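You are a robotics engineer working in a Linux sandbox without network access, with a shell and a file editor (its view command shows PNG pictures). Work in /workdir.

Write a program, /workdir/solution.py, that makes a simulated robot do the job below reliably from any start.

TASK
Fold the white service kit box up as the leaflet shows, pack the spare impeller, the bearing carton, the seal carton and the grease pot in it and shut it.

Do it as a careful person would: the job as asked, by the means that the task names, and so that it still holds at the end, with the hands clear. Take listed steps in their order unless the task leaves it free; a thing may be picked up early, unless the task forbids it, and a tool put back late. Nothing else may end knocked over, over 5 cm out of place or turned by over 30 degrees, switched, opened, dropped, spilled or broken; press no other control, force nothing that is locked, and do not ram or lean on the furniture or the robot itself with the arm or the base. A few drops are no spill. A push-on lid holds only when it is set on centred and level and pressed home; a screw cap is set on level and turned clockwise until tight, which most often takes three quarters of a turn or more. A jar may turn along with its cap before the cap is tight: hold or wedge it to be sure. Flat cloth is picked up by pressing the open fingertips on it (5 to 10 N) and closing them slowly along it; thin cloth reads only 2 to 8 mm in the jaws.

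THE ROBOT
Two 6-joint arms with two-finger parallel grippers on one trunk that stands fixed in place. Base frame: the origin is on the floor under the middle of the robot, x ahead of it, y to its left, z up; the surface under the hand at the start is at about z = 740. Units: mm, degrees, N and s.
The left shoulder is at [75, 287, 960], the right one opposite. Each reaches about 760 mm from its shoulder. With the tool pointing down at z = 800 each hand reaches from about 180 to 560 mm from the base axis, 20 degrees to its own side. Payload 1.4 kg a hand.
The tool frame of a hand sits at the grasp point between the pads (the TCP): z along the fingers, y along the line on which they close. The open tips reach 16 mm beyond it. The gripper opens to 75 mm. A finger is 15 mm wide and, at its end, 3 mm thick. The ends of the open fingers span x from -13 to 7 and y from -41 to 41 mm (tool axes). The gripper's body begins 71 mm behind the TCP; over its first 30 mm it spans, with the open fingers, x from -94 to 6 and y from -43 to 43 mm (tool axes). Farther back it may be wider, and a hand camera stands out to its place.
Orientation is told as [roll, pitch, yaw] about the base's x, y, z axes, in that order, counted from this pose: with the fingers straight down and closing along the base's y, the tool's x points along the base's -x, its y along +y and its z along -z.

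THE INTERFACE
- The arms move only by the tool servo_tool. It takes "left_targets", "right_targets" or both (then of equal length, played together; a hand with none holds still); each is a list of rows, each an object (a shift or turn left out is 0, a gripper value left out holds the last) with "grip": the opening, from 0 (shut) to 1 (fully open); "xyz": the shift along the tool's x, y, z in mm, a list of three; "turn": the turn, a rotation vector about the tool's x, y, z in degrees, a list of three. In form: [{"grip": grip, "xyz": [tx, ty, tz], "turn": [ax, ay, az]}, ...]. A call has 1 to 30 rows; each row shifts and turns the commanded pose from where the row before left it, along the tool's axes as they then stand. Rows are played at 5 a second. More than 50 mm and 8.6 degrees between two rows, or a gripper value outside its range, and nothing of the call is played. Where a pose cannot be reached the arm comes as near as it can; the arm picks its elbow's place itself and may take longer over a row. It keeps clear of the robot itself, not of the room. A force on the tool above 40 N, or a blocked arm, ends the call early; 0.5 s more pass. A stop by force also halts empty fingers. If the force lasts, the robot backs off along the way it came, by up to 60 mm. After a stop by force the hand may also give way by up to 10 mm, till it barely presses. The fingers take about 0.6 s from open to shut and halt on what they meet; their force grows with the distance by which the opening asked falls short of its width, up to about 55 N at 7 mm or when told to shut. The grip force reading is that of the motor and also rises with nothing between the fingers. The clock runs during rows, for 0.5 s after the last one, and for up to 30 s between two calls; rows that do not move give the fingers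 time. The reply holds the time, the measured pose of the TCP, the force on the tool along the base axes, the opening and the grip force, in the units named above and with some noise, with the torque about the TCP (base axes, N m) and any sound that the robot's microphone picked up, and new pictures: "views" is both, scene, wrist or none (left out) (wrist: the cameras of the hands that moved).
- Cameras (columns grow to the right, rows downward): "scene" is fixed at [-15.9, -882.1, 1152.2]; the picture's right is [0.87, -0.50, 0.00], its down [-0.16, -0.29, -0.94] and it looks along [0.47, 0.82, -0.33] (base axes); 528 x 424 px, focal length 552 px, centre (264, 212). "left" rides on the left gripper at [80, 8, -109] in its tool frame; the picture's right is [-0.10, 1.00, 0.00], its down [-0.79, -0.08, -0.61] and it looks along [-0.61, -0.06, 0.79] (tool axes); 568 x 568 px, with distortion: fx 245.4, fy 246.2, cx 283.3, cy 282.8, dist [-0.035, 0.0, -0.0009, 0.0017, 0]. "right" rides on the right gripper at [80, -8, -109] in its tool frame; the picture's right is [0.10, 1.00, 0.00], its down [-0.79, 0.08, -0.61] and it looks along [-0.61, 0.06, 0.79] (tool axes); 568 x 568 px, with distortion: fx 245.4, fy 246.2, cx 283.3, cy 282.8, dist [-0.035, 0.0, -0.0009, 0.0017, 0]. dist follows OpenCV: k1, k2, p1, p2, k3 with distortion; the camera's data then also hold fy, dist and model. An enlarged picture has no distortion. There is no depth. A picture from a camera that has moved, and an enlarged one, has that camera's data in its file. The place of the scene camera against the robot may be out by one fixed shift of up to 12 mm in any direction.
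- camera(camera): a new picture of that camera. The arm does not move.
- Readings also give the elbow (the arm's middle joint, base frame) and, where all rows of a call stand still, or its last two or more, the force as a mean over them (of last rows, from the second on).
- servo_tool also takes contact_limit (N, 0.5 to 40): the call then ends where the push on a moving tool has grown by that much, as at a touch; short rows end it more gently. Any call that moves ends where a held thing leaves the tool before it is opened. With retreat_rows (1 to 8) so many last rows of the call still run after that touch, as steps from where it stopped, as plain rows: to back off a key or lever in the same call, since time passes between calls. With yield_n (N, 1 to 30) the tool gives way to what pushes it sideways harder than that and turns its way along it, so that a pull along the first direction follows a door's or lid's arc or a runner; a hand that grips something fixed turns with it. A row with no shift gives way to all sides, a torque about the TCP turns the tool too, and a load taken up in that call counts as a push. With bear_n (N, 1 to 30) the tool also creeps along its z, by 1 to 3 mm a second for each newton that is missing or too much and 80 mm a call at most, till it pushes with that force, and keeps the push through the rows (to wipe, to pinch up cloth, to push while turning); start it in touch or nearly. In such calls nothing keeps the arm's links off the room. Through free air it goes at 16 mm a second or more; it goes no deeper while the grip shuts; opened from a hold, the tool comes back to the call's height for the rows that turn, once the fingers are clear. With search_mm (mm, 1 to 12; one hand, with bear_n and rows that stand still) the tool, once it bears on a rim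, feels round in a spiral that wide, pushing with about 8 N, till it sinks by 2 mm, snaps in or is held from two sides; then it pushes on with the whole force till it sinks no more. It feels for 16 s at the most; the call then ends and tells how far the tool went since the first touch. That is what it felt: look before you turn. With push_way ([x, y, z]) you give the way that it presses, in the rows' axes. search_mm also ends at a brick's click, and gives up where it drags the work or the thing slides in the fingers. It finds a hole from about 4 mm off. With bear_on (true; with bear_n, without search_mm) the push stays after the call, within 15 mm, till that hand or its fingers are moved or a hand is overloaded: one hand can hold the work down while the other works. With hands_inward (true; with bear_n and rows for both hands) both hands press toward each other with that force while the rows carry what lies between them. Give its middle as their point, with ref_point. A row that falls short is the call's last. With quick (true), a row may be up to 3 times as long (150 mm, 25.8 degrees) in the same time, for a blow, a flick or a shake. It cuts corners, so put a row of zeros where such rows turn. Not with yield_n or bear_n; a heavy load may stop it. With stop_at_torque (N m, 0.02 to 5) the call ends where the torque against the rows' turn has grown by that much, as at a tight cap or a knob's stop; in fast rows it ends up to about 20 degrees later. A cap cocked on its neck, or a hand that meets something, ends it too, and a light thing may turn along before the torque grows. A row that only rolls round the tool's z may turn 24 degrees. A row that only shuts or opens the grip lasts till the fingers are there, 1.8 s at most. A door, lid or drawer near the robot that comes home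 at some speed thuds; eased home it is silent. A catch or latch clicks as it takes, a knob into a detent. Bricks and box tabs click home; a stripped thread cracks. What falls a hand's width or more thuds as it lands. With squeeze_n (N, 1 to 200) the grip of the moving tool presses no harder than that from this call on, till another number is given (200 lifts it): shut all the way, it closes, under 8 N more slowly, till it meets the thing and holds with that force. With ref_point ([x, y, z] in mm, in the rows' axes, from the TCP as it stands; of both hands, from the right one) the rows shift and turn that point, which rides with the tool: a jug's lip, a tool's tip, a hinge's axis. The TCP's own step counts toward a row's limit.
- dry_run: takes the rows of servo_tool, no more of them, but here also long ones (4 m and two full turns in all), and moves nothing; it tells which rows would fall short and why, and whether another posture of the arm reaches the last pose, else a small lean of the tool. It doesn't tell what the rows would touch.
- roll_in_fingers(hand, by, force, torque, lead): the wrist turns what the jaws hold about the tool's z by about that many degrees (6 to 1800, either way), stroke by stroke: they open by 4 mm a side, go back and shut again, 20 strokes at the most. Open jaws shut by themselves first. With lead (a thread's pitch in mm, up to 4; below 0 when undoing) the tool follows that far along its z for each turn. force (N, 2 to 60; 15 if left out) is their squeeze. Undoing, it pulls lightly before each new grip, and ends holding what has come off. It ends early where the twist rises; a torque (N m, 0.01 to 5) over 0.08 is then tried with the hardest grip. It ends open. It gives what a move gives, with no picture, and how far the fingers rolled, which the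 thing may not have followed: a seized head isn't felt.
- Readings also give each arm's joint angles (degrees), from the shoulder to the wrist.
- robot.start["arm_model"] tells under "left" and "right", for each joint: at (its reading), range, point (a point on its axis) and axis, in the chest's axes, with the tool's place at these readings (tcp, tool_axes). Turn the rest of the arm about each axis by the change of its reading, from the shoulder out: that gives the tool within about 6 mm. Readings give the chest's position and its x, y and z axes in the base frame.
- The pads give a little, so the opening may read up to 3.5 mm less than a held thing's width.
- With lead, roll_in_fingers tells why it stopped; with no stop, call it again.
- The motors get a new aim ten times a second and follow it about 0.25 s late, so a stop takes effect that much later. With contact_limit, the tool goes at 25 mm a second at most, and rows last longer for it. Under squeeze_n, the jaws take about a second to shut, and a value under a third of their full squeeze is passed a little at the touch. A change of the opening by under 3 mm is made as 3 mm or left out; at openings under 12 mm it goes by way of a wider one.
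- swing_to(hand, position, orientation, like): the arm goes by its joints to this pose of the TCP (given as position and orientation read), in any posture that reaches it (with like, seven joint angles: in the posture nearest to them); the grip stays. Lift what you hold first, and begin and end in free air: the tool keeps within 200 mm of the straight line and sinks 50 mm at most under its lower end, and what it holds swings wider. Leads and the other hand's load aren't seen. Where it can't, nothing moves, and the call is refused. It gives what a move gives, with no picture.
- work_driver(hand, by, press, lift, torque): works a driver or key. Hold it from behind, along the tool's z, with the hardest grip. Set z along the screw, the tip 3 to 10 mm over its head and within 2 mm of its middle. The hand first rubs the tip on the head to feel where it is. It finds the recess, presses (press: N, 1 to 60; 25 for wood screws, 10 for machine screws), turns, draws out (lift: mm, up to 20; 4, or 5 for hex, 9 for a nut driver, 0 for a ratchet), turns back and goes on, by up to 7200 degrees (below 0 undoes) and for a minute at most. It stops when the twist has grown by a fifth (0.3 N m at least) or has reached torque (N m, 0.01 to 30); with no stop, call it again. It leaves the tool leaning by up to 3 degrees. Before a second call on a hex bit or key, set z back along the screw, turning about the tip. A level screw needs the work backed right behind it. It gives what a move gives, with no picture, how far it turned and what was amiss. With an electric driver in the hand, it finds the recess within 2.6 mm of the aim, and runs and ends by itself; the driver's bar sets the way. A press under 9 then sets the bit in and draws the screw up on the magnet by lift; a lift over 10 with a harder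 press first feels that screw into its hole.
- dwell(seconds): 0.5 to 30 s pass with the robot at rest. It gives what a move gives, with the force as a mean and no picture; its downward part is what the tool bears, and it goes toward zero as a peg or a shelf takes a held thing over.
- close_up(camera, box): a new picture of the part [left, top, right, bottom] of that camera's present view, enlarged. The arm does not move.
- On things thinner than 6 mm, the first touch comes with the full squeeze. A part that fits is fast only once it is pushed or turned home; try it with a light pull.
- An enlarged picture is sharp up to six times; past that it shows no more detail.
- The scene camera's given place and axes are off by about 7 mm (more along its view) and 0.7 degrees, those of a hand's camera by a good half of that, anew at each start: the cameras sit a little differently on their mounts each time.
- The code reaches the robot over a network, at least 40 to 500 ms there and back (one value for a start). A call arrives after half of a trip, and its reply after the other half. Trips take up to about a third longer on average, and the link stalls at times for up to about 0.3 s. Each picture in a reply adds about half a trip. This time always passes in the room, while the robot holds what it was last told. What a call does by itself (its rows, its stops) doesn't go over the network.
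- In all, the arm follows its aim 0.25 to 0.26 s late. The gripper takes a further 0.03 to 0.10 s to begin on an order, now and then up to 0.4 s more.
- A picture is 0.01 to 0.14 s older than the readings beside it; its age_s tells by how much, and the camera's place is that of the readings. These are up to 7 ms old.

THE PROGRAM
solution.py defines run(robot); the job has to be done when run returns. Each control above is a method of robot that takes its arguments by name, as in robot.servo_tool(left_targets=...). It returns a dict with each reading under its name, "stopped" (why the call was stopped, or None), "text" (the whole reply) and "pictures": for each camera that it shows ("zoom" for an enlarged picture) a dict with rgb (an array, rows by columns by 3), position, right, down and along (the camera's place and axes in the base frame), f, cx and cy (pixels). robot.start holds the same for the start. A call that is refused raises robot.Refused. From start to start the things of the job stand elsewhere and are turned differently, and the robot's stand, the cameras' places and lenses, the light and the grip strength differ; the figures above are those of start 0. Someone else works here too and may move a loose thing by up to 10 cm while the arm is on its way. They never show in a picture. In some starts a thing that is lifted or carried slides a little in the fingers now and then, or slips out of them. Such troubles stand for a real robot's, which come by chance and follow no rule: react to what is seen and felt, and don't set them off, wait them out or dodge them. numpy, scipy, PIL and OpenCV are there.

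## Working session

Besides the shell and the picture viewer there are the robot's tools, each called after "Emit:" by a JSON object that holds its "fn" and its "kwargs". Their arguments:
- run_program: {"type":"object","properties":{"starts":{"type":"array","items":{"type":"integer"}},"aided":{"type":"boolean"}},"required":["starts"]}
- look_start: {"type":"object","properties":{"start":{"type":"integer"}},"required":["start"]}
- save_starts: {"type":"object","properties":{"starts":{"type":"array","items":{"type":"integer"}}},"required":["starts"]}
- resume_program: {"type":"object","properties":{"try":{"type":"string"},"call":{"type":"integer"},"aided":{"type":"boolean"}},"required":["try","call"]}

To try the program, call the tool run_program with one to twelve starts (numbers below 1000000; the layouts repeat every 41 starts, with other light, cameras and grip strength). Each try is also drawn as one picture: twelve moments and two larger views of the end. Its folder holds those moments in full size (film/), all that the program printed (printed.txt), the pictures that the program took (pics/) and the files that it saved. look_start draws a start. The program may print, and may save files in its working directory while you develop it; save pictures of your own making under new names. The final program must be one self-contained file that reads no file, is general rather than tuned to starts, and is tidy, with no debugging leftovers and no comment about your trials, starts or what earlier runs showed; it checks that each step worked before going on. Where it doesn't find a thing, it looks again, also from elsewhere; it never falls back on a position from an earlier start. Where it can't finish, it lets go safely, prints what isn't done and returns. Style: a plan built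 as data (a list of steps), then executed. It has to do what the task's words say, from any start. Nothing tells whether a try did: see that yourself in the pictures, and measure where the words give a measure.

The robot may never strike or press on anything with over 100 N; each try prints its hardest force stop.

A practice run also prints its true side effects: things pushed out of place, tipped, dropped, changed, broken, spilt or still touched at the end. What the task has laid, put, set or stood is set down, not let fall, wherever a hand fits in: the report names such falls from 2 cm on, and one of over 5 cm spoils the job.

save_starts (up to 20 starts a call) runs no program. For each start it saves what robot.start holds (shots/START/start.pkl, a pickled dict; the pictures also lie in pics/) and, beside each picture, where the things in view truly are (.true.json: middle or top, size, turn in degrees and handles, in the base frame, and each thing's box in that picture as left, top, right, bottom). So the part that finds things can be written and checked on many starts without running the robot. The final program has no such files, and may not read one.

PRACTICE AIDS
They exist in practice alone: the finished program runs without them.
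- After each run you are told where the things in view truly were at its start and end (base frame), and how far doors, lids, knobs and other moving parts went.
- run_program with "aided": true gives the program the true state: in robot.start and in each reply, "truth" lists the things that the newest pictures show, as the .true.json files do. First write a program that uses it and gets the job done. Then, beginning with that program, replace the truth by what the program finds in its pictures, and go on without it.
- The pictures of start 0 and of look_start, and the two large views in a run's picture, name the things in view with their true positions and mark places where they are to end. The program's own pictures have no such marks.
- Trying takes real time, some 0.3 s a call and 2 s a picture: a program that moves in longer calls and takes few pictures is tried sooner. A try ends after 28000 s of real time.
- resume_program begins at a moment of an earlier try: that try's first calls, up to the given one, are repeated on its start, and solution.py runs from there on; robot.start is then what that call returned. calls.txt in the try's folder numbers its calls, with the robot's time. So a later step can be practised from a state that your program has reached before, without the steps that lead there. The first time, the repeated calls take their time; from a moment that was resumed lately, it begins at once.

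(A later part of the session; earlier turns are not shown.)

```bash
cd /workdir; sed -n 1,140p src/p2_sight.py; grep -n "def \|^class " src/p2_sight.py; grep -n "class Item" -A75 src/p1_geometry.py
```

```text
# --------------------------------------------------------------------------- seeing

def rim_samples():
    """Points along the panels' rims: place, outward normal, panel and whether the rim is cut."""
    rims = []
    for i, panel in enumerate(PANELS):
        for k, (a, b) in enumerate(zip(panel.corners, np.roll(panel.corners, -1, 0))):
            rims.append((a, b, panel.normals[k], i, k not in panel.creases))
    for s in (-1, 1):
        rims.append(([36 * s, -77.1, CARD / 2], [70 * s, -77.1, CARD / 2], -Y, 0, True))
    samples = []
    for a, b, normal, i, cut in rims:
        a, b = np.array(a, float), np.array(b, float)
        count = int((norm(b - a) - 3) / 5)
        for t in (np.arange(count) + 0.8) / (count + 0.6):
            p = a + (b - a) * t
            on_tab = PANELS[i].name == "inner wall" and p[1] < -192 and 33 < abs(p[0]) < 73
            if not on_tab:
                samples.append((p, normal, i, cut))
    return [np.array(column) for column in zip(*samples)]


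def lineage():
    """For each panel, the creases that move it."""
    table = np.zeros((len(PANELS), len(PANELS)), bool)
    for i, panel in enumerate(PANELS[1:], 1):
        table[i] = table[INDEX[panel.parent]]
        table[i, i] = True
    return table


RIM, RIM_NORMAL, RIM_PANEL, RIM_CUT = rim_samples()
MOVED_BY = lineage()


def tints(rgb):
    """Colours as red against green, blue against green and brightness, in logarithms."""
    red, green, blue = parts(np.log(rgb + 6))
    return np.stack([red - green, blue - green, (red + green + blue) / 3], -1)


COLOURS = {     # tests on a pixel's tints, counted from those of the table
    "table": lambda red, blue, light: (abs(red) < 0.08) & (abs(blue) < 0.08) & (abs(light + 0.12) < 0.58),
    "card": lambda red, blue, light: (abs(red - 0.17) < 0.15) & (abs(blue + 0.19) < 0.17) & (red - blue > 0.15) & (light > -0.2),
    "black": lambda red, blue, light: (light + blue - red < -0.75) & (abs(red - 0.1) < 0.25) & (blue > -0.4),
    "green": lambda red, blue, light: (red < -0.2) & (blue < -0.25),
    "orange": lambda red, blue, light: (red > 0.4) & (blue < -0.5),
    "red": lambda red, blue, light: (red > 0.5) & (blue > -0.4)}


class View:
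    """A picture with its camera's place."""

    def __init__(self, picture):
        self.rgb = np.asarray(picture["rgb"], np.float32)
        self.eye = np.array(picture["position"], float)
        self.axes = np.c_[picture["right"], picture["down"], picture["along"]]
        self.focal = np.array([picture["f"], picture.get("fy", picture["f"])])
        self.centre = np.array([picture["cx"], picture["cy"]])
        self.dist = picture.get("dist", [0] * 5)
        self.size = np.array(self.rgb.shape[1::-1])
        self.arms = None        # the pixels that the arms may cover
        self.source = None      # the camera's name, the link angles and the camera's stated mount
        self.table = None       # the table's tints in this camera
        self.masks = {}

    @cached_property
    def red(self):
        return gaussian_filter(self.rgb[..., 0], 0.6)

    @cached_property
    def bright(self):
        return max(np.percentile(self.red, 97), 120)

    def mask(self, colour):
        if colour not in self.masks:
            shades = tints(cv2.GaussianBlur(self.rgb, (0, 0), 0.8)) - self.table
            self.masks.update({name: test(*parts(shades)) for name, test in COLOURS.items()})
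        return self.masks[colour]

    def at(self, image, points):
        """An image's values where these points show, and 0 where they don't."""
        pixels = np.clip(self.project(points) + 0.5, 0, self.size - 1).astype(int)
        return image[pixels[..., 1], pixels[..., 0]] * self.shows(points)

    def table_tints(self):
        """The table is the bluest large thing ahead of the robot."""
        points = grid(range(340, 700, 10), range(-500, 500, 10), TABLE)
        rgb = np.stack([self.at(self.rgb[..., k], points).ravel() for k in range(3)], 1)
        shades = tints(rgb[rgb.max(1) > 80])
        blue = shades[:, 1] - shades[:, 0]
        return np.median(shades[(blue >= np.percentile(blue, 70)) & (blue <= np.percentile(blue, 95))], 0)

    def project(self, points):
        d = (points - self.eye) @ self.axes
        x, y = parts(d[..., :2] / np.maximum(d[..., 2:], 1))
        k1, k2, p1, p2, _ = self.dist
        rr = np.minimum(x * x + y * y, 4)
        gain = 1 + k1 * rr + k2 * rr * rr
        bent = [x * gain + 2 * p1 * x * y + p2 * (rr + 2 * x * x), y * gain + p1 * (rr + 2 * y * y) + 2 * p2 * x * y]
        return np.stack(bent, -1) * self.focal + self.centre

    def rays(self, pixels):
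        matrix = np.array([[self.focal[0], 0, self.centre[0]], [0, self.focal[1], self.centre[1]], [0, 0, 1]])
        xy = cv2.undistortPoints(np.array(pixels, float).reshape(-1, 1, 2), matrix, np.array(self.dist, float))[:, 0]
        return np.c_[xy, np.ones(len(xy))] @ self.axes.T

    def on_level(self, pixels, z):
        rays = self.rays(pixels)
        return self.eye + rays * ((z - self.eye[2]) / rays[:, 2:])

    def shows(self, points, border=0):
        d, pixels = points - self.eye, self.project(points)
        ahead = d @ self.axes[:, 2] > np.maximum(20, 0.5 * norm(d))
        return ahead & (pixels > border).all(-1) & (pixels < self.size - 1 - border).all(-1)

    def mark_arms(self, segments, cell=8):
        pixels = grid(*(np.arange(cell / 2, size + cell / 2, cell) for size in self.size[::-1]), 0)[..., 1::-1]
        rays = unit(self.rays(pixels))
        lengths = (self.eye[2] - TABLE) / np.maximum(-rays[:, 2:], 0.25)
        ends = self.eye + np.stack([35 * rays, lengths * rays], 1)
        covered = (segment_gaps(ends[:, None, None], segments) < RADII + 4).any((1, 2)).reshape(pixels.shape[:2])
        self.arms = covered.repeat(cell, 0).repeat(cell, 1)[:self.size[1], :self.size[0]]

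    def window(self, points, spare):
        """The square part of the picture that shows these points with some mm to spare."""
        pixels = np.clip(self.project(points[:, None] + spare * np.r_[np.eye(3), -np.eye(3)]).reshape(-1, 2), 0, self.size)
        width = np.clip(np.ptp(pixels, axis=0).max(), 95, self.size.min())
        corner = np.clip((pixels.min(0) + pixels.max(0) - width) / 2, 0, self.size - width)
        return [*corner, *corner + width]


def search_box(views, box, xs, ys, yaws):
    """These places, beginning with those at which the box's shape covers the most card and the least table."""
    flat = grid(range(-168, 169, 24), range(-216, 370, 24), CARD / 2).reshape(-1, 3)
    gaps = Box((0, 0, 0), 0 * box.angles).distances(flat + TABLE * Z)
    inside = np.array([box.point(p, PANELS[i].name) for p, i in zip(flat, gaps.argmin(0))])[gaps.min(0) < 0]
    around = box.point(grid(range(-180, 181, 20), range(-230, 380, 20), 0).reshape(-1, 3))
5:def rim_samples():
25:def lineage():
38:def tints(rgb):
53:class View:
56:    def __init__(self, picture):
70:    def red(self):
74:    def bright(self):
77:    def mask(self, colour):
83:    def at(self, image, points):
88:    def table_tints(self):
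96:    def project(self, points):
105:    def rays(self, pixels):
110:    def on_level(self, pixels, z):
114:    def shows(self, points, border=0):
119:    def mark_arms(self, segments, cell=8):
127:    def window(self, points, spare):
135:def search_box(views, box, xs, ys, yaws):
155:def find_box(views, box, yaws, reach=220):
165:def bare_table(views, points):
170:def find_bench(views, box):
192:def find_item(views, item, bench, box):
213:def fit_item(view, item):
234:def fit_outline(view, item, pixels):
239:    def placed(x):
242:    def misses(x):
251:class Rims:
261:def visible_rims(view, box, chosen):
280:def rim_steps(view, rims, reach):
291:    def drops(skip):
310:def moved_rims(creases):
314:def rim_score(views, box, creases):
327:def find_shape(views, boxes, creases):
340:        def score(bent, names):
361:class Belief:
364:    def __init__(self):
370:    def box(self):
373:    def loosen(self, index, value, spread):
379:    def expect(self, name, angle, spread):
382:    def nudged(self, shift, yaw):
386:    def true_capsules(self, hand, q, opening):
392:    def true_pose(self, hand, q, x=None):
399:    def link_angles(self, hand, p, axes):
405:    def camera(self, name, q, mount, x):
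411:    def absorb(self, jacobian, prior, change, information):
418:    def see_fingers(self, views):
425:        def pixels(x):
447:    def see_box(self, view, unsure=()):
494:    def rim_motion(view, box, index, points):
263:class Item:
264-    """A thing to pack. Its coloured part reaches from `foot` up to its top."""
265-    name: str
266-    colour: str
267-    width: float
268-    height: float
269-    square: bool
270-    foot: float = 0.0
271-    place: np.ndarray = None    # the middle of its underside
272-    yaw: float = 0.0
273-    inside: np.ndarray = None   # its place in the box's frame, while it lies in the tray
274-    missed: tuple = ()          # places at which it was sought in vain
275-    on_edge: bool = False
276-
277-    def settle(self, place, box):
278-        in_tray = box.angle("front wall") > 80 and (abs(box.local(place)[:2]) < PANEL["base"].outline.max(0)).all()
279-        self.place, self.inside = place, box.local(place) if in_tray else None
280-
281-    def lose(self):
282-        self.missed += () if self.place is None else (self.place,)
283-        self.place = self.inside = None
284-
285-    def top(self, share):
286-        """Points on its top, at this share of the way from the middle to the rim."""
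287-        return self.place + (self.corners()[1::2] - self.place) * [share, share, 1]
288-
289-    def corners(self):
290-        """Points that span its coloured part."""
291-        count, radius = (4, self.width / 2 ** 0.5) if self.square else (24, self.width / 2)
292-        points = np.array([(radius * cosd(a), radius * sind(a), z) for a in 45 + np.arange(count) * 360 / count for z in (self.foot, self.height)])
293-        if self.on_edge:
294-            points = points[:, [0, 2, 1]] + [0, -self.height / 2, self.width / 2]
295-        return self.place + points @ turn(Z, self.yaw).T
296-
297-    def distances(self, points):
298-        x, y, z = parts((points - self.place) @ turn(Z, self.yaw))
299-        aside = np.maximum(abs(x), abs(y)) if self.square else np.hypot(x, y)
300-        return np.maximum(aside - self.width / 2, z - self.height)
301-
302-
303-KIT = [Item("impeller", "black", 54, 18, False), Item("bearing carton", "green", 50, 17, True),
304-       Item("seal carton", "orange", 42, 19, True), Item("grease pot", "red", 45, 18, False, foot=13)]
305-
306-
307-# --------------------------------------------------------------------------- the box
308-
309-CARD = 3.0
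310-
311-
312-@dataclass
313-class Panel:
314-    """A panel of the flat blank: u to the box's right, v toward the lid, from the base's middle."""
315-    name: str
316-    parent: str
317-    outline: list           # the first two points lie on the crease
318-    creases: tuple = (0,)   # the outline's sides that are creases; the others are cut
319-
320-    def __post_init__(self):
321-        self.outline = np.array(self.outline, float)
322-        flat = np.c_[self.outline, np.full(len(self.outline), CARD / 2)]
323-        self.hinge = (flat[0] + flat[1]) / 2
324-        along, inward = unit(flat[1] - flat[0]), flat.mean(0) - self.hinge
325-        self.out = unit(inward - along * (inward @ along))
326-        self.axis = cross(self.out, Z)
327-        sides = np.roll(flat, -1, 0) - flat
328-        self.normals = unit(cross(sides, Z)) * np.sign(cross(sides[0], inward)[2])
329-        self.corners = flat
330-        self.width = ((flat - self.hinge) @ self.out).max()
331-
332-
333-def both_ways(half):
334-    """A whole outline from its right half, which begins on the crease."""
335-    return [(-half[0][0], half[0][1])] + half + [(-u, v) for u, v in half[:0:-1]]
336-
337-
338-def make_panels():
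```

```bash
cd /workdir; sed -n '/^def bare_table/,$p' src/p2_sight.py; cat dev/dv.py
```

```text
def bare_table(views, points):
    """Whether any of the views shows the table at these points."""
    return np.any([view.at(view.mask("table"), points) for view in views], 0)


def find_bench(views, box):
    """Find the table's near edge and the leaflet's foot where the bare table ends."""
    cell = 4
    points = grid(np.arange(100, 1000, cell), np.arange(-640, 641, cell), TABLE)
    blank = box.distances(points.reshape(-1, 3)).min(0).reshape(points.shape[:2]) < 8
    bare = bare_table(views, points)
    share = bare[:, abs(points[0, :, 1]) < 480].mean(1)
    edge = max(range(6, 80), key=lambda i: share[i:i + 3].sum() - share[i - 6:i].sum())
    half = LEAFLET_WIDTH / 2
    outside = np.r_[grid((-18, -6), np.linspace(-half, half, 20), 0).reshape(-1, 3),
                    grid((10, 30, 50), (-half - 10, half + 10), 0).reshape(-1, 3)]
    inside = grid((6, 20, 50), np.linspace(8 - half, half - 8, 20), 0).reshape(-1, 3)
    places, best = grid(np.arange(480, 860, cell), np.arange(-300, 301, 10), TABLE).reshape(-1, 3), (-np.inf,)
    for yaw in range(-30, 31, 2):
        cells = ((places[:, None] + np.r_[outside, inside] @ turn(Z, yaw).T - points[0, 0]) / cell + 0.5).astype(int)
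        free = (bare | blank)[np.minimum(cells[..., 0], len(bare) - 1), cells[..., 1]]
        scores = free[:, :len(outside)].sum(1) - free[:, len(outside):].sum(1)
        best = max(best, (scores.max(), *places[scores.argmax(), :2], yaw))
    roomy = cv2.erode(bare.astype(np.uint8), np.ones((21, 21)), borderValue=0)[::6, ::6] > 0
    return Bench(points[edge, 0, 0], np.array(best[1:], float), points[::6, ::6][roomy])


def find_item(views, item, bench, box):
    """Where the views agree on a patch of the item's colour and size on table or card, or None."""
    cell = 4
    points = grid(np.arange(bench.edge - 60, 900, cell), np.arange(-700, 701, cell), TABLE + (item.foot + item.height) / 2)
    distance = norm(grid(range(-14, 15), range(-14, 15), 0)) * cell
    disc, ring = (part / part.sum() for part in (distance < 0.45 * item.width, abs(distance - item.width / 2 - 22) < 6))
    scores = 0
    for view in views:
        own, table, card = (view.at(view.mask(colour) & ~view.arms, points).astype(np.float32) for colour in (item.colour, "table", "card"))
        patch = np.maximum(cv2.filter2D(own, -1, disc - 1.5 * ring), 0)
        scores += patch * cv2.filter2D(table + card, -1, ring) - 0.5 * cv2.filter2D(table, -1, disc)
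    borne = (points[..., 0] > bench.edge) | (abs(box.local(points)[..., :2]) < PANEL["base"].outline.max(0)).all(-1)
    hopeful = (scores > 0.15) & borne & (bench.leaflet_room(points) > 0)
    points, scores = points[hopeful], scores[hopeful]
    standing = [box.corners([name])[:, 2].max() > TABLE + 12 for name in INDEX]
    scores[(box.distances(points)[standing] < 0.4 * item.width).any(0)] *= 0.1      # shadows lie there
    for place in item.missed:
        scores[norm(points - place) < 30] *= 0.3
    return points[scores.argmax()] * [1, 1, 0] + TABLE * Z if len(points) else None


def fit_item(view, item):
    """Fit an item's outline to a patch of its colour near where it should be; None if that fails."""
    view, scale = copy(view), view.focal[0] / norm(item.place - view.eye)
    ring = item.place + np.array([(45 * cosd(a), 45 * sind(a), 0) for a in range(0, 360, 5)])
    shade = (tints(view.rgb) - view.table * [1, 1, 0]) @ [-1, 1, 1]
    around = np.percentile(view.at(shade, ring), 60)
    for lighter in (0.2, -0.05, 0.45, 0.7) if item.colour == "black" else (0.2,):       # black is told from what lies round it
        view.table, view.masks = np.r_[view.table[:2], around + lighter], {}
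        patch = (view.mask(item.colour) & ~view.arms).astype(np.uint8)
        patch = cv2.morphologyEx(patch, cv2.MORPH_OPEN, np.ones((int(scale) + 1,) * 2))
        for gap in (10, 2):
            count, labels, stats, middles = cv2.connectedComponentsWithStats(cv2.dilate(patch, np.ones((int(gap * scale),) * 2)))
            off = norm(middles - view.project(item.place + Z * item.height / 2)) / scale
            near = [k for k in range(1, count) if off[k] < 45 and stats[k, cv2.CC_STAT_AREA] > ((10 + gap) * scale) ** 2]
            for group in [near] * (len(near) > 1) + near:
                seen = fit_outline(view, item, np.argwhere(np.isin(labels, group) & (patch > 0))[:, ::-1])
                if seen is not None:
                    return seen
    return None


def fit_outline(view, item, pixels):
    """The item as it has to lie for its outline to wrap these pixels, or None if it can't."""
    scale, ways = view.focal[0] / norm(item.place - view.eye), np.array([(cosd(a), sind(a)) for a in range(0, 360, 10)])
    extents = (pixels @ ways.T).max(0)

    def placed(x):
        return replace(item, place=np.array([x[0], x[1], item.place[2]]), yaw=x[2])

    def misses(x):
        return ((view.project(placed(x).corners()) @ ways.T).max(0) - extents) / scale - x[3]

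    middle, yaws = view.on_level(pixels.mean(0), item.corners()[:, 2].mean())[0], range(1, 180 if item.on_edge else 90, 30)
    fit = min((least_squares(misses, [*middle[:2], yaw, 0], loss="soft_l1") for yaw in yaws), key=lambda fit: fit.cost)
    return placed(fit.x) if abs(fit.x[3]) < 3.5 and np.std(fit.fun) < 2.5 else None


@dataclass
class Rims:
    """Points of the panels' rims that a picture should show."""
    index: np.ndarray
    points: np.ndarray
    out: np.ndarray         # the way off the panel
    along: np.ndarray
    thickness: np.ndarray   # of the cut face as seen, mm
    lit: np.ndarray         # whether the panel's face looks up, and so is brighter than all beside it


def visible_rims(view, box, chosen):
    """Those of the chosen rim points at which the shade should change."""
    index = np.flatnonzero(chosen)
    panels, cut = RIM_PANEL[index], RIM_CUT[index]
    turns = box.turns[panels]
    points, out = apply(turns, RIM[index]) + box.shifts[panels], apply(turns, RIM_NORMAL[index])
    inner = np.sign(((view.eye - box.shifts) * box.turns[:, :, 2]).sum(1))[:, None]
    faces = box.turns[:, :, 2] * inner
    points = points + (faces[panels] - out * inner[panels] * ~cut[:, None]) * CARD / 2
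    sight, distance = unit(view.eye - points), norm(view.eye - points)
    facing, thickness = (sight * faces[panels]).sum(1), np.maximum((sight * out).sum(1), 0) * CARD * cut
    seen = view.shows(points, 8) & (facing > 0.17) & ~view.at(view.arms, points)
    seen &= box.hits(view.eye, points - 2 * out).min(0) > 1 - 2 / distance
    behind = box.hits(view.eye, points + 3.5 * unit(out - sight * (sight * out).sum(1)[:, None]))
    unlike = np.isinf(behind.min(0)) | (abs(faces[behind.argmin(0), 2] - faces[panels, 2]) > 0.5)
    seen &= unlike | (thickness * view.focal[0] / distance > 0.9) | (cut & (panels == 0))
    return Rims(*(a[seen] for a in (index, points, out, cross(turns[:, :, 2], out), thickness, faces[panels, 2] > 0.8)))


def rim_steps(view, rims, reach):
    """Look across each rim for the change of shade: pixel normal, offset of the change and whether there is one.

    The picture gets darker where a cut face begins, or brighter where it ends."""
    pixels = view.project(rims.points)
    tangent = unit(view.project(rims.points + rims.along) - pixels)
    normal = tangent[:, ::-1] * [1, -1]
    normal *= np.sign(((view.project(rims.points + rims.out) - pixels) * normal).sum(1))[:, None]
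    span = int(np.ceil(reach.max())) + 2
    offsets = np.arange(-2 * span, 2 * span + 1) / 2

    def drops(skip):
        spots = pixels[:, None] + normal[:, None] * (offsets + skip[:, None])[..., None]
        red = np.mean([map_coordinates(view.red, parts(spots + way * tangent[:, None])[::-1], order=1, mode="nearest") for way in (-1.5, 0, 1.5)], 0)
        return (red[:, :-4] - red[:, 4:]) / (np.maximum(red[:, :-4], red[:, 4:]) + 20), red[:, :-4]

    (darker, inner), (beyond, _) = drops(0 * rims.thickness), drops(rims.thickness * view.focal[0] / norm(rims.points - view.eye))
    step = np.where(rims.lit[:, None], darker * (inner > 0.55 * view.bright), np.maximum(darker, 0) - np.minimum(beyond, 0))
    offsets = offsets[2:-2]
    best = (np.minimum(step, 0.3 + 0.1 * step) * np.exp(-(offsets / reach[:, None]) ** 2)
            * (abs(offsets) <= reach[:, None])).argmax(1)
    rows = np.arange(len(best))
    for _ in range(2):
        best = np.clip(best, 1, len(offsets) - 2)
        best = best - 1 + np.stack([step[rows, best + k] for k in (-1, 0, 1)]).argmax(0)
    best = np.clip(best, 1, len(offsets) - 2)
    a, b, c = (step[rows, best + k] for k in (-1, 0, 1))
    return normal, offsets[best] + np.clip(0.25 * (a - c) / (a - 2 * b + c - 1e-6), -0.5, 0.5), b > np.where(rims.lit, 0.1, 0.07)


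def moved_rims(creases):
    return MOVED_BY[:, [INDEX[name] for name in creases]].any(1)[RIM_PANEL]


def rim_score(views, box, creases):
    """How well the rims that these creases move match the pictures."""
    score = 0.0
    for view in views:
        rims = visible_rims(view, box, moved_rims(creases))
        if len(rims.index):
            reach = np.maximum(2, 2.2 * view.focal[0] / norm(rims.points - view.eye))
            _, offset, found = rim_steps(view, rims, reach)
            score += (found * np.clip(1.1 - 0.5 * (offset / reach) ** 2, 0, 1) - 0.45).sum()
            score -= (view.at(view.mask("table"), rims.points - 6 * rims.out) * np.where(rims.lit, 1, 0.3)).sum()
    return score


def find_shape(views, boxes, creases):
    """Starting from each of these shapes, turn crease after crease to where the most rim shows.

    A crease is also turned against its parent's, which shifts the panels beyond it without turning them."""
    moves = []
    for turns in (np.arange(-120, 121, 3), np.arange(-6, 6.1, 1.5)):
        for name in sorted(creases, key=INDEX.get):
            parent = PANEL[name].parent
            moves.append(({name: 1}, turns))
            if parent in creases and PANEL[name].axis @ PANEL[parent].axis > 0.9 and min(PANEL[name].width, PANEL[parent].width) > 20:
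                moves.append(({parent: -1, name: 1}, np.arange(-12, 12.1, 1.5)))
    found = []
    for start in boxes:
        def score(bent, names):
            return rim_score(views, bent, names) - np.minimum(((bent.angles - start.angles) / 10) ** 2, 7).sum()
        box = start
        for senses, turns in moves:
            shapes = ({name: box.angle(name) + sense * by for name, sense in senses.items()} for by in turns)
            shapes = (shape for shape in shapes if all((-50 if "ear" in name else -22) < angle < 122 for name, angle in shape.items()))
            box = max([box, *map(box.folded, shapes)], key=lambda bent: score(bent, senses))
        found.append((score(box, creases), box))
    return max(found, key=lambda entry: entry[0])[1]


ARM_SPREAD = [0.6, 0.7, 0.8, 1.8, 1.5, 2.8,     # joint offsets, degrees
              2, 2, 2, 0.4, 0.6,                # shift and tilt of the shoulder
              3, 3, 3.5, 0.3, 0.3, 0.3]         # shift and turn of the camera on its mount
SLOT = {"left": slice(0, 17), "right": slice(17, 34), "scene": slice(34, 40)}
PLACE, ANGLES = slice(40, 43), slice(43, 43 + len(PANELS))
SHOULDER_TILT = -0.9                            # degrees about y
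FINGER_WINDOW = (170, 130, 400, 360)            # where a hand's camera shows its fingertips
SILHOUETTE_TIP = np.array([3.7, FULL_OPENING / 2 + 2.5, TIP])


class Belief:
    """A Kalman filter over the errors of the arms and cameras and the state of the box."""

    def __init__(self):
        self.x = np.zeros(ANGLES.stop)
        self.x[[SLOT[hand].start + 10 for hand in HANDS]] = SHOULDER_TILT
        self.cov = np.diag(np.r_[ARM_SPREAD * 2, [9] * 3, [0.7] * 3, [8, 8, 3], [0.03] * len(PANELS)] ** 2)

    @property
    def box(self):
        return Box(self.x[PLACE], self.x[ANGLES])

    def loosen(self, index, value, spread):
        if value is not None:
            self.x[index] = value
        self.cov[index, :] = self.cov[:, index] = 0
        self.cov[index, index] = spread ** 2

    def expect(self, name, angle, spread):
        self.loosen(ANGLES.start + INDEX[name], angle, spread)

    def nudged(self, shift, yaw):
        """The box may have slid by about this much."""
        self.cov[PLACE, PLACE] += np.diag([shift, shift, yaw]) ** 2

    def true_capsules(self, hand, q, opening):
        """The room that an arm fills when its links stand at the angles q, offsets aside."""
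        errors = self.x[SLOT[hand]]
        segments = arm_capsules(hand, q + errors[:6], opening) - shoulder(hand)
        return shoulder(hand) + errors[6:9] + segments @ spin([*errors[9:11], 0]).T

    def true_pose(self, hand, q, x=None):
        """Where the tool is when the links stand at the angles q, offsets aside."""
        errors = (self.x if x is None else x)[SLOT[hand]]
        p, axes = chain(hand, q + errors[:6])[:2]
        tilt = spin([*errors[9:11], 0])
        return shoulder(hand) + errors[6:9] + tilt @ (p - shoulder(hand)), tilt @ axes

    def link_angles(self, hand, p, axes):
        """The inverse of true_pose."""
        errors = self.x[SLOT[hand]]
        tilt = spin([*errors[9:11], 0])
        return joints_for(hand, shoulder(hand) + (p - shoulder(hand) - errors[6:9]) @ tilt, tilt.T @ axes) - errors[:6]

    def camera(self, name, q, mount, x):
        """A camera's true place and axes; mount is its stated pose on the tool or in the room."""
        errors = x[SLOT[name]][-6:]
        p, axes = (np.zeros(3), np.eye(3)) if name == "scene" else self.true_pose(name, q, x)
        return p + axes @ (mount[0] + errors[:3]), axes @ spin(errors[3:]) @ mount[1]

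    def absorb(self, jacobian, prior, change, information):
        """Take in a fit whose parameters had this prior covariance and moved by `change`."""
        gain = self.cov @ jacobian.T
        self.x += gain @ np.linalg.solve(prior, change)
        self.cov -= gain @ np.linalg.solve(np.eye(len(prior)) + information @ prior, information) @ gain.T
        self.cov = (self.cov + self.cov.T) / 2

    def see_fingers(self, views):
        """The two open fingertips, which stay dark in a hand's own pictures whatever lies behind, tell how its camera sits."""
        local = copy(views[0])
        hand, _, mount = local.source
        dark = np.mean([view.rgb.max(2) < 100 for view in views], 0) > 0.7
        labels = cv2.connectedComponents(cv2.morphologyEx(dark.astype(np.uint8), cv2.MORPH_OPEN, np.ones((5, 5))))[1]

        def pixels(x):
            errors = x[SLOT[hand]][-6:]
            local.eye, local.axes = mount[0] + errors[:3], spin(errors[3:]) @ mount[1]
            return local.project(SILHOUETTE_TIP * [[1, -1, 1], [1, 1, 1]]).ravel()

        found, middle = [], local.size[0] // 2
        for half, left in ((labels[:, :middle], 0), (labels[:, middle:], middle)):
            root = half[-5][half[-5] > 0]
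            if not len(root):
                return False
            rows, columns = np.nonzero(half == np.bincount(root).argmax())
            found += [columns[rows <= rows.min() + 4].mean() + left, rows.min() - 0.5]
        miss = found - pixels(self.x)
        jacobian = np.array([pixels(self.x + 0.01 * e) - pixels(self.x) for e in np.eye(len(self.x))]).T * 100
        total = jacobian @ self.cov @ jacobian.T + np.eye(4) * 1.5 ** 2
        if miss @ np.linalg.solve(total, miss) > 25:
            return False
        gain = self.cov @ jacobian.T @ np.linalg.inv(total)
        self.x += gain @ miss
        self.cov -= gain @ jacobian @ self.cov
        return True

    def see_box(self, view, unsure=()):
        """Fit the box's rims to a picture, but for those that unsure creases move.

        Returns the share of them that was found, or None if hardly any is in view."""
        name, q, mount = view.source
        eye, axes = self.camera(name, q, mount, self.x)
        jacobian = np.zeros((9 + len(PANELS), len(self.x)))
        jacobian[6:, PLACE.start:] = np.eye(3 + len(PANELS))
        for i in range(SLOT[name].start, SLOT[name].stop):
            moved = self.camera(name, q, mount, self.x + 0.01 * np.eye(len(self.x))[i])
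            jacobian[:6, i] = np.r_[moved[0] - eye, rotvec(moved[1] @ axes.T)] * 100
        noise = np.r_[[0.5] * 3, [0.12] * 3, [0.02] * 3, [0.02] * len(PANELS)] ** 2
        prior = jacobian @ self.cov @ jacobian.T + np.diag(noise)
        start = np.r_[np.zeros(6), self.x[PLACE.start:]]
        y, spread, inverse = start.copy(), prior, np.linalg.inv(prior)
        for share in (0.3, 0.4, 0.5, 0.6, 1, 1, 1):
            view.eye, view.axes = eye + y[:3], spin(y[3:6]) @ axes
            box = Box(y[6:9], y[9:])
            rims = visible_rims(view, box, ~moved_rims(unsure))
            index, points = rims.index, rims.points
            if len(index) < 12:
                return None
            pixels = view.project(points)
            gradient = np.stack([view.project(points + 0.1 * e) - pixels for e in np.eye(3)], -1) * 10
            motion = np.einsum("nij,nkj->nki", gradient, self.rim_motion(view, box, index, points))
            tangent = unit(view.project(points + rims.along) - pixels)
            across = np.einsum("nki,ni->nk", motion, tangent[:, ::-1] * [1, -1])
            doubt = np.sqrt(np.einsum("nk,kl,nl->n", across, spread, across))
            scale = np.maximum(norm(gradient[:, 0]), 1)
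            normal, offset, found = rim_steps(view, rims, np.clip(2.5 * doubt + 1.5 * scale, 3, 45))
            across = np.einsum("nki,ni->nk", motion, normal)
            sigma = scale * np.where(RIM_CUT[index], np.where(rims.lit, 0.9, 1.4), 2.5)
            move = np.zeros(len(y))
            for width in (3, 1.5, 0.8, 0.5, 0.4):
                miss = (offset - across @ move) / (0.5 * sigma + 0.5 * doubt * max(width - 0.5, 0))
                weight = found / sigma ** 2 / (1 + miss ** 2) ** 2
                information = across.T @ (across * weight[:, None])
                move = np.linalg.solve(information + inverse, across.T @ (weight * offset) + inverse @ (start - y))
            y += move
            spread = (1 - share) ** 2 * spread + np.linalg.inv(information + inverse)
        good = found & (abs(offset - across @ move) < 0.9 * sigma)
        worth = np.where(RIM_CUT[index], 1, 0.25)       # a crease shows only where the light falls well
        if worth @ good >= max(10, 0.45 * worth.sum()):
            self.absorb(jacobian, prior, y - start, information)
        return worth @ good / worth.sum() if worth.sum() > 15 else None

    @staticmethod
    def rim_motion(view, box, index, points):
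        """How rim points move against the camera with each parameter of the fit."""
        count, degree = len(points), np.pi / 180
        hinges = np.array([box.point(panel.hinge, panel.name) for panel in PANELS])
        axes = np.array([box.way(panel.axis, panel.name) for panel in PANELS])
        return np.concatenate([
            np.broadcast_to(-np.eye(3), (count, 3, 3)),
            -cross(np.eye(3)[None], (points - view.eye)[:, None]) * degree,
            np.broadcast_to(np.eye(3)[:2], (count, 2, 3)),
            cross(Z, points - box.origin)[:, None] * degree,
            cross(axes[None], points[:, None] - hinges) * degree * MOVED_BY[RIM_PANEL[index]][..., None]], 1)
"""development helpers: counting robot, checkpoints, truth printing, overlays"""
import sys,pickle,os,time,traceback; sys.path.insert(0,'/workdir/dev')
from core import *
import core
np.set_printoptions(precision=1,suppress=True,linewidth=170)
SH={'':'box','right side':'RS','left side':'LS','right front ear':'RFE','left front ear':'LFE','right back ear':'RBE','left back ear':'LBE','front wall':'FW','wall top':'WT','inner wall':'IW','back wall':'BW','lid':'LID','lid flap':'FL','right lid wing':'RW','left lid wing':'LW'}
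PN={'RS':'right side','LS':'left side','RFE':'right front ear','LFE':'left front ear','RBE':'right back ear','LBE':'left back ear','FW':'front wall','WT':'wall top','IW':'inner wall','BW':'back wall','LID':'lid','FL':'flap','RW':'right wing','LW':'left wing'}
AB={v:k for k,v in PN.items()}
def angles(r):
    o={}
    for t in r.get('truth',[]):
        n=t['name'][22:]
        if t['name'].startswith('white') and n in SH: o[SH[n]]=t['now'] if 'now' in t else (*t['centre'],t['yaw'],t['tilt'])
    return o
def things(r): return {i.name:(*t['centre'],t['yaw'],t['tilt']) for t in r.get('truth',[]) for i in KIT if t['name'].endswith(i.name) and not t['name'].startswith('goal') and 'centre' in t}
def log(*a): open('log.txt','a').write(' '.join(map(str,a)).replace('np.float64','')+'\n')
f0=lambda v:','.join(f'{c:.0f}' for c in v).replace('-0,','0,')
class Count:
    def __init__(s,robot,n=0): s._r=robot; s.n=n; s.start=robot.start; s.Refused=robot.Refused; s.last=robot.start; s.true=angles(robot.start); s.things=things(robot.start)
    def __getattr__(s,k):
        f=getattr(s._r,k)
        def g(**kw):
            s.n+=1; r=f(**kw); s.last=r
            s.true.update(angles(r)); s.things.update(things(r))
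            if r.get('stopped') or (k=='servo_tool' and 'short' in r['text']): log('ODD',s.n,r.get('stopped'),[l for l in r['text'].split('\n') if 'short' in l])
            snd=re.findall('heard:.*',r.get('text',''))
            if snd: log('SOUND',s.n,snd)
            return r
        return g
def small(v):
    v=copy(v); v.rgb=None if v.rgb is None else v.rgb.astype(np.uint8); v.masks={}; v.__dict__.pop('red',None); v.__dict__.pop('bright',None); return v
def big(v): v.rgb=v.rgb.astype(np.float32); return v
def save(rig,name):
    d={k:v for k,v in rig.__dict__.items() if k!='robot'}; d['reply']={k:v for k,v in rig.reply.items() if k!='pictures'}
    d['first']={k:small(v) for k,v in rig.first.items()}
    for v in d['first'].values(): v.rgb=v.arms=None
    os.makedirs('ck',exist_ok=True); pickle.dump((rig.robot.n,d,rig.robot.true),open(f'ck/{rig.robot.n}.pkl','wb'))
def load(robot,run,call):
    import glob
    n,d,true=pickle.load(open(glob.glob(f'/workdir/runs/{run}*/ck/{call}.pkl')[0],'rb')); rig=Rig.__new__(Rig); rig.__dict__={"caution":{"other arm":0,"body":0},"attempt":0,**d}; rig.robot=Count(robot,n); rig.robot.true={**true,**rig.robot.true}
    return rig
def snap(rig,c=(0,0,30),half=60):
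    u=rig.first['scene'].project(rig.box.point(c)); x0=np.clip(u[0]-half*1.245,0,528-2.49*half); y0=np.clip(u[1]-half,0,424-2*half)
    rig.robot.close_up(camera='scene',box=[int(x0),int(y0),int(x0+2.49*half),int(y0+2*half)])
def overlay(view,name):
    im=cv2.resize(np.clip(view.rgb[...,::-1],0,255).astype(np.uint8),None,fx=1.25,fy=1.25)
    if hasattr(view,'marks'):
        for u,g in zip(view.project(view.marks[0]),view.marks[1]): cv2.circle(im,tuple(int(c*1.25+.6) for c in u),1,(0,200,0) if g else (0,0,255),-1)
    if name: os.makedirs('fit',exist_ok=True); cv2.imwrite(f'fit/{name}.jpg',im)
    return im
RIG=[None]; SEEN=[]; LAST={}; CHEAT=[False]
def install():
  _see=Belief.see_box
  def see(self,view,unsure=()):
    b=deepcopy(self); r=_see(self,view,unsure); SEEN[:]=SEEN[-3:]+[(b,view,r)]
    if not unsure and RIG[0]: overlay(view,f'{RIG[0].robot.n:04d}_{view.source[0]}_{int(100*(r or 0))}')
    return r
  Belief.see_box=see
  _play=Rig.play
  def play(self,poses,rows_per_call,*pa,**o):
    try: _play(self,poses,rows_per_call,*pa,**o)
    finally:
        B=self.box; s=f'{self.robot.n} {sys._getframe(3 if sys._getframe(2).f_code.co_name=="go" else 2).f_code.co_name[:9]}'
        for h in poses:
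            a=self.aim[h]; p,R=self.pose(h)
            s+=f' {h[0]}@{f0(B.local(self.where(h)))} e{f0(B.axes.T@(self.where(h)-a.p))} r{f0(B.axes.T@rotvec(R@a.axes.T))} F{f0(B.axes.T@self.felt(h))} w{self.opening(h):.0f}/{self.reply[h+"_finger_force"]:.0f}'
        for k,v in angles(self.robot.last).items():
            if k=='box':
                if k not in LAST or max(abs(np.subtract(v,LAST[k])))>1.5: s+=f' box{f0(v)}'; LAST[k]=v
            elif abs(v-LAST.get(k,0))>1.2: s+=f' {k}={v:.0f}'; LAST[k]=v
        for k,v in things(self.robot.last).items():
            if k in LAST and max(abs(np.subtract(v,LAST[k])))>3: s+=f' {k[:3]}{f0(v)}'
            LAST[k]=v
        log(s)
  Rig.play=play
  def look(self,hand):
    SEEN.clear()
    try: _look(self,hand)
    finally:
      if (SEEN[0][2] or 1)<.5:
        log('LOOK',self.robot.n,*[f'{s or 0:.2f}' for _,_,s in SEEN]); os.makedirs('obs',exist_ok=True)
        for k,(b,v,s) in enumerate(SEEN): pickle.dump((b,[small(v)],b.box,[],dict(self.robot.true)),open(f'obs/look{k}_{self.robot.n:04d}.pkl','wb'))
  _look=Rig.look; Rig.look=look
  _cp=Rig.choose_pair; _ch=Rig.choose
  def rnd(r): return re.sub(r'(\d\.\d)\d+',r'\1',str(r))
  def cp(self,*a): r=_cp(self,*a); self.rehearsing or log('  pair',rnd(r)); return r
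  def ch(self,*a): r=_ch(self,*a); self.rehearsing or log('  choose',rnd(r)); return r
  Rig.choose_pair=cp; Rig.choose=ch
  _fb=core.fit_box
  def fb(belief,views,before,unsure):
    rig=RIG[0]; os.makedirs('obs',exist_ok=True); pickle.dump((belief,[small(v) for v in views],before,unsure,dict(rig.robot.true)),open(f'obs/{rig.robot.n:04d}.pkl','wb'))
    r=_fb(belief,views,before,unsure); rig.share=r[0]; return r
  core.fit_box=fb
  _in=core.inspect
  def ins(rig,likely):
    try: _in(rig,likely)
    finally:
        B=rig.box; T=rig.robot.true; o=[]; bad=False
        for k,v in sorted(T.items()):
            if k=='box': o.append('@'+f0((v[0],v[1],v[3]))+' d'+f0(change_to(Box((v[0],v[1],v[3]),B.angles),B.place))+(f' tilt{v[4]}' if v[4] else '')); continue
            b=B.angle(PN[k])
            if PN[k] in likely or abs(b-v)>4: o.append(f'{k}={v:.0f}'+(f'/{b:.0f}' if abs(b-v)>2 else ''))
            if CHEAT[0] and abs(b-v)>5: rig.belief.expect(PN[k],v,1)
        if 'box' not in T or not rig.robot.last.get('truth'): o=['@'+f0(B.place)]+[f'{AB[k]}~{B.angle(k):.0f}' for k in likely]
        log('SEEN',rig.robot.n,f't{rig.reply["time"]:.0f} s{getattr(rig,"share",0):.2f}',*o)
    save(rig,'')
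  core.inspect=ins
  _pf=core.perform
  def pf(rig,step): log('STEP',rig.robot.n,step.name); return _pf(rig,step)
  core.perform=pf
  _si=core.sight_item
  def si(rig,hand,item):
    r=_si(rig,hand,item); t=rig.robot.things.get(item.name)
    log('ITEM',rig.robot.n,item.name[:4],hand[0],'none' if r is None else f'off{r:.0f}',item.place is not None and '@'+f0(item.place),t and item.place is not None and f'd{f0(item.place[:2]-t[:2])} y{(item.yaw-t[3]+45)%90-45:.0f} tilt{t[4]}'); return r
  core.sight_item=si
  _fi=core.fit_item
  def fi(view,item):
    os.makedirs('obs',exist_ok=True); pickle.dump((small(view),item,RIG[0].robot.things.get(item.name)),open(f'obs/item{RIG[0].robot.n:04d}.pkl','wb')); return _fi(view,item)
  core.fit_item=fi
  core.print=lambda *a: log('SAYS',RIG[0].robot.n,*a)
def begin(robot):
    install(); rig=RIG[0]=Rig(Count(robot)); survey(rig); T=rig.robot.things; b=rig.robot.true.get('box')
    log('SURVEY',rig.robot.n,f't{rig.reply["time"]:.0f}',int(rig.bench.edge),f0(rig.bench.leaflet),b and 'd'+f0(change_to(Box((b[0],b[1],b[3]),rig.box.angles),rig.box.place)),*[i.name[:3]+('-' if i.place is None else f0(i.place[:2]-T[i.name][:2]) if i.name in T else '?') for i in rig.items])
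    save(rig,''); return rig
def resume(robot,run,call):
    install(); rig=RIG[0]=load(robot,run,call); return rig
def carry_on(rig,first=0,last=99):
    plan=core.make_plan(rig)
    try:
        for k,st in enumerate(plan):
            if first<=k<=last and not core.perform(rig,st): log('FAILED',k,st.name); return False
    except Exception: log('CRASH',traceback.format_exc()); return False
    log('END',rig.robot.n,rig.reply['time']); return True
def filming(rig,fn,where,half=40):
    old=Rig.play
    def p(self,poses,*a,**k):
        old(self,poses,*a,**k)
        if fn in (sys._getframe(3).f_code.co_name,sys._getframe(2).f_code.co_name): snap(self,where(self),half)
    Rig.play=p
def transplant(robot,run,call,n=0):
    """a twin run's checkpoint put on another try of the same start; needs aided"""
    install(); rig=RIG[0]=load(robot,run,call)
    import glob; _,d,true=pickle.load(open(glob.glob(f'/workdir/runs/{run}*/ck/{call}.pkl')[0],'rb'))
    now=angles(robot.start); old={h:rig.read_pose(h) for h in HANDS}; rig.reply=robot.start; rig.robot.n=n
    for h in HANDS:
        p,R=rig.read_pose(h); c=rig.command[h]; log('moved',h,f0(p-old[h][0]),f0(rotvec(R@old[h][1].T)))
        rig.command[h]=(c[0]+p-old[h][0],R@old[h][1].T@c[1])
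    a,b=true['box'],now['box']; rig.belief.x[PLACE]+=[b[0]-a[0],b[1]-a[1],wrapped(b[3]-a[3])]
        if k!='box': rig.belief.expect(PN[k],v,2)
    log('TRUE',now); return rig
def patch(name,*pairs):
    import inspect as I
    s=I.getsource(getattr(core,name))
    for a,b in zip(pairs[::2],pairs[1::2]):
        assert a in s,a
        s=s.replace(a,b)
    exec(s,core.__dict__)
```

```bash
cd /workdir; bash dev/seg 099_start60 486 530 200; echo; bash dev/seg 099_start57 338 385 200; cat dev/rr
```

```text
SEEN 486 t1012 s0.82 FW=14 IW=0 WT=-0 @393,29,-179 d1,-3,-1
STEP 486 roll the front wall into its slots
  pair ('left', (10, -15, 1, -20), ((20, 50), 135, -0.2, 0.4))
487tr l@17,-206,46 e2,-1,-2 F0,0,-0 w58/0
489tr r@11,65,79 e-1,-1,-0 F-2,-1,-0 w0/44
490la r@20,53,13 e0,3,-0 F0,-1,-1 w0/45
491la r@21,53,3 e1,3,-0 F0,-2,-4 w0/44
492la r@21,53,3 e0,-1,1 F0,4,-16 w0/45
494ro l@20,-206,18 e5,-1,-2 F0,0,-2 w58/0
495ro l@17,-206,10 e2,-1,2 F-1,1,-6 w58/0
496ro l@16,-205,7 e1,-12,-0 r-2,0,1 F-2,4,-5 w58/1
497ro l@17,-188,30 e2,-3,1 F-1,2,2 w58/0 WT=1 FW=22
498ro l@17,-174,53 e2,-2,3 F0,3,1 w58/0 IW=4 WT=5 FW=33
499ro l@17,-158,69 e2,-3,2 F-1,3,-0 w58/0 IW=7 WT=8 FW=42
500ro l@17,-134,85 e2,1,5 F-2,2,0 w58/0 FW=58
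501ro l@17,-109,94 e2,3,6 r2,0,-1 F-2,3,-2 w58/0 FW=72
502ro l@16,-82,95 e1,6,1 r2,0,-0 F-1,2,1 w58/0 IW=6 WT=7 FW=89
503ro l@16,-72,94 e1,6,-2 r2,0,-0 F-1,5,-0 w58/0 IW=10 WT=12 FW=91 RFE=96 LFE=97
504ro l@16,-63,90 e1,4,-1 F-1,5,-2 w58/0 IW=13 WT=20 RFE=103 LFE=104
505ro l@16,-53,82 e1,4,-2 F-1,5,-4 w58/0 WT=36 LS=84
506ro l@15,-46,71 e0,4,-3 F-2,2,-3 w58/0 WT=53
507ro l@22,-78,63 e7,-22,-6 r-4,-1,0 F2,-1,-5 w55/0 WT=45 IW=5 FW=89 RFE=92 LFE=92
508ro l@24,-85,57 e9,-28,-2 r-5,-2,0 F-1,1,-12 w54/0 WT=34 IW=1 FW=91
509ro l@25,-84,58 e10,-28,9 r-5,-2,0 F-2,2,-19 w54/0
510ro l@25,-81,56 e10,-29,13 r-5,-2,0 F-4,6,-21 w56/0 WT=53 FW=93 RFE=123 RS=83 LFE=121 LS=82
511ro l@26,-97,49 e11,-9,40 r-2,-2,-2 F-9,5,-32 w32/0 WT=82 FW=110 IW=-2 RFE=160 RS=64 LFE=160 LS=64
ODD 512 stopped in row 3 (left hand): the force on the tool passed its limit at 40 N (the readings are from after the stop); the commanded pose is now the measured one []
512ro l@11,-57,26 e0,0,0 F0,1,-5 w33/5 WT=103 IW=6 FW=118 RFE=171 RS=50 LFE=171 LS=50
SAYS 512 roll the front wall into its slots: stopped in row 3 (left hand): the force on the tool passed its limit at 40 N (the readings are from after the stop); the commanded pose is now the measured
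513le l@11,-57,27 e0,0,1 F0,0,-6 w33/4 r@24,52,4 e0,0,0 F0,0,-5 w0/44
514le l@12,-57,26 e1,0,-1 F0,0,-3 w47/0 WT=98 FW=116 RFE=170 RS=53 LFE=170 LS=53
515le l@24,-61,85 e-3,-5,1 F-1,0,1 w47/0 IW=2 WT=55 RFE=102 FW=67 RS=68 LFE=102 LS=69
516le r@22,49,6 e-1,-3,1 F-1,-1,-2 w14/0 box392,26,741,-179,0 RFE=99 FW=65 LBE=93 LFE=99
517le r@17,65,59 e1,-4,-1 F0,1,2 w14/0 LBE=91
SEEN 523 t1074 s0.81 FW=65 IW=2/80 LFE=99/91 LS=69 RFE=99/94 RS=68 WT=55/-21 @391,26,-179 d-1,-3,-0
  pair ('left', (10, -15, 1, -20), ((20, 50), 135, -0.2, 0.4))
524tr l@17,-114,77 e2,2,-0 F0,0,-2 w62/0
526tr r@9,65,79 e-3,-1,0 F-2,-1,0 w0/45
527la r@20,56,10 e0,6,-3 F0,-2,-1 w0/45
528la r@20,55,3 e0,5,-0 F1,-2,-4 w0/45
529la r@21,54,3 e1,-1,0 F1,2,-17 w0/45

SEEN 338 t782 s0.82 FW=13 IW=-1 WT=-1 @389,26,180 d-2,1,-0
STEP 338 roll the front wall into its slots
  pair ('left', (0, -15, 1, -20), ((20, 50), 135, -0.2, 0.4))
339tr l@16,-207,44 e1,-1,-2 F0,0,-1 w58/0
341tr r@10,65,78 e-2,-2,-1 F-2,-2,-1 w0/38
342la r@20,50,11 e0,0,-2 F1,0,-0 w0/38
343la r@20,51,2 e0,1,-1 F0,-1,-5 w0/38
344la r@20,49,4 e0,-2,1 F0,0,-23 w0/37
346ro l@18,-206,16 e3,0,-1 F0,0,-0 w58/0
347ro l@16,-205,10 e1,0,4 F-2,0,-7 w58/0
348ro l@16,-206,8 e1,-12,2 r-2,0,1 F-3,4,-7 w58/1
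349ro l@14,-189,27 e-1,-3,-0 F-2,3,-1 w58/0 IW=1 WT=1 FW=20
350ro l@14,-177,50 e-1,-4,1 F-1,4,0 w58/0 IW=4 WT=5 FW=30
351ro l@14,-159,69 e-1,-4,3 F-1,4,-0 w58/0 IW=8 WT=9 FW=41
352ro l@14,-134,85 e-1,1,6 F-2,3,-2 w58/0 IW=9 FW=56
353ro l@12,-106,91 e-3,6,4 r2,0,-0 F-3,3,-1 w58/0 IW=7 WT=8 FW=75
354ro l@12,-81,94 e-3,8,0 r2,0,0 F-2,2,-0 w58/0 FW=90
355ro l@12,-73,93 e-3,4,-3 F-1,5,0 w58/0 IW=10 WT=12
356ro l@12,-65,89 e-3,2,-3 F-2,5,-2 w58/0 IW=13 WT=22
357ro l@12,-56,81 e-3,1,-3 F-1,4,-2 w58/0 WT=38
358ro l@12,-50,72 e-3,0,-2 F-1,2,-4 w58/0 WT=53 RS=87
359ro l@14,-64,63 e-1,-8,-6 F2,-1,-5 w55/0 WT=76 IW=11 FW=77
360ro l@14,-65,53 e-1,-8,-6 F2,-1,-6 w55/0 WT=94 FW=73 RS=90 LS=90
361ro l@14,-64,53 e-1,-8,4 F0,0,-13 w55/0 IW=12
362ro l@14,-65,52 e-1,-13,9 r-2,0,1 F-4,5,-18 w54/0 IW=15
363ro l@15,-93,46 e0,-6,37 r-2,0,-1 F-9,4,-28 w33/11 WT=66 IW=59 FW=82 RFE=95 LFE=95 RS=92 LS=92
ODD 364 stopped in row 3 (left hand): the force on the tool passed its limit at 40 N (the readings are from after the stop); the commanded pose is now the measured one []
364ro l@10,-75,6 e0,0,0 F-1,0,-5 w32/1 IW=73 FW=90 WT=85 RFE=90 LFE=90 RS=89 LS=89
SAYS 364 roll the front wall into its slots: stopped in row 3 (left hand): the force on the tool passed its limit at 40 N (the readings are from after the stop); the commanded pose is now the measured
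365le l@10,-75,6 e0,0,0 F0,1,-7 w32/1 r@24,47,4 e0,0,0 F1,0,-6 w0/38
366le l@10,-82,7 e0,-7,1 F0,2,-7 w45/0 FW=88
367le l@21,-65,53 e-4,4,-10 r1,0,2 F1,-1,6 w47/6 box382,31,760,-178,12 IW=62 FW=84 WT=67 BW=12 LFE=89
368le r@32,42,14 e4,-1,3 F0,0,-2 w14/0 box381,35,763,-177,13 IW=63 BW=11
369le r@19,59,65 e1,-2,-2 F-1,1,1 w14/0 box380,33,768,-177,12 IW=64 BW=6
371tr r@106,347,261 e1,-1,1 F3,0,-1 w75/0 box380,33,770,-178,12
373tr l@110,-293,260 e0,-1,0 F2,0,-0 w75/0 box380,12,741,-178,0 IW=39 WT=50 FW=50 BW=0
SEEN 375 t852 s0.78 FW=50/53 IW=39/101 LS=89 RFE=89/94 RS=89 WT=50/-13 @380,12,-178 d-3,3,1
  pair ('left', (10, -15, 1, -20), ((20, 50), 135, -0.2, 0.4))
376tr l@17,-124,71 e2,-2,-2 F0,1,-1 w62/0
378tr r@12,66,77 e-1,-1,-2 F-2,-1,-0 w0/42
379la r@21,52,11 e1,2,-2 F-1,-1,-0 w0/42
380la r@20,52,3 e0,2,-0 F0,0,-4 w0/41
381la r@21,52,3 e1,-1,0 F1,1,-22 w0/42
383ro l@15,-124,38 e0,-2,-2 F0,0,-1 w62/0
384ro l@15,-123,27 e0,-1,-1 F0,0,-1 w62/0
385ro l@15,-112,27 e0,-2,-1 F-2,1,-0 w62/0 FW=52
#!/bin/bash
# roll digest of the newest run
d=$(ls -d /workdir/runs/* | tail -1); echo $d
sed -n '/STEP.*roll/,$p' $d/log.txt | grep -v "travel\|land \|pair" | sed 's/roll_fron //; s/ r-\?[0-9]*,-\?[0-9]*,-\?[0-9]* F/ F/g' | tail -n +${1:-10} | cut -c1-${2:-150}
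```

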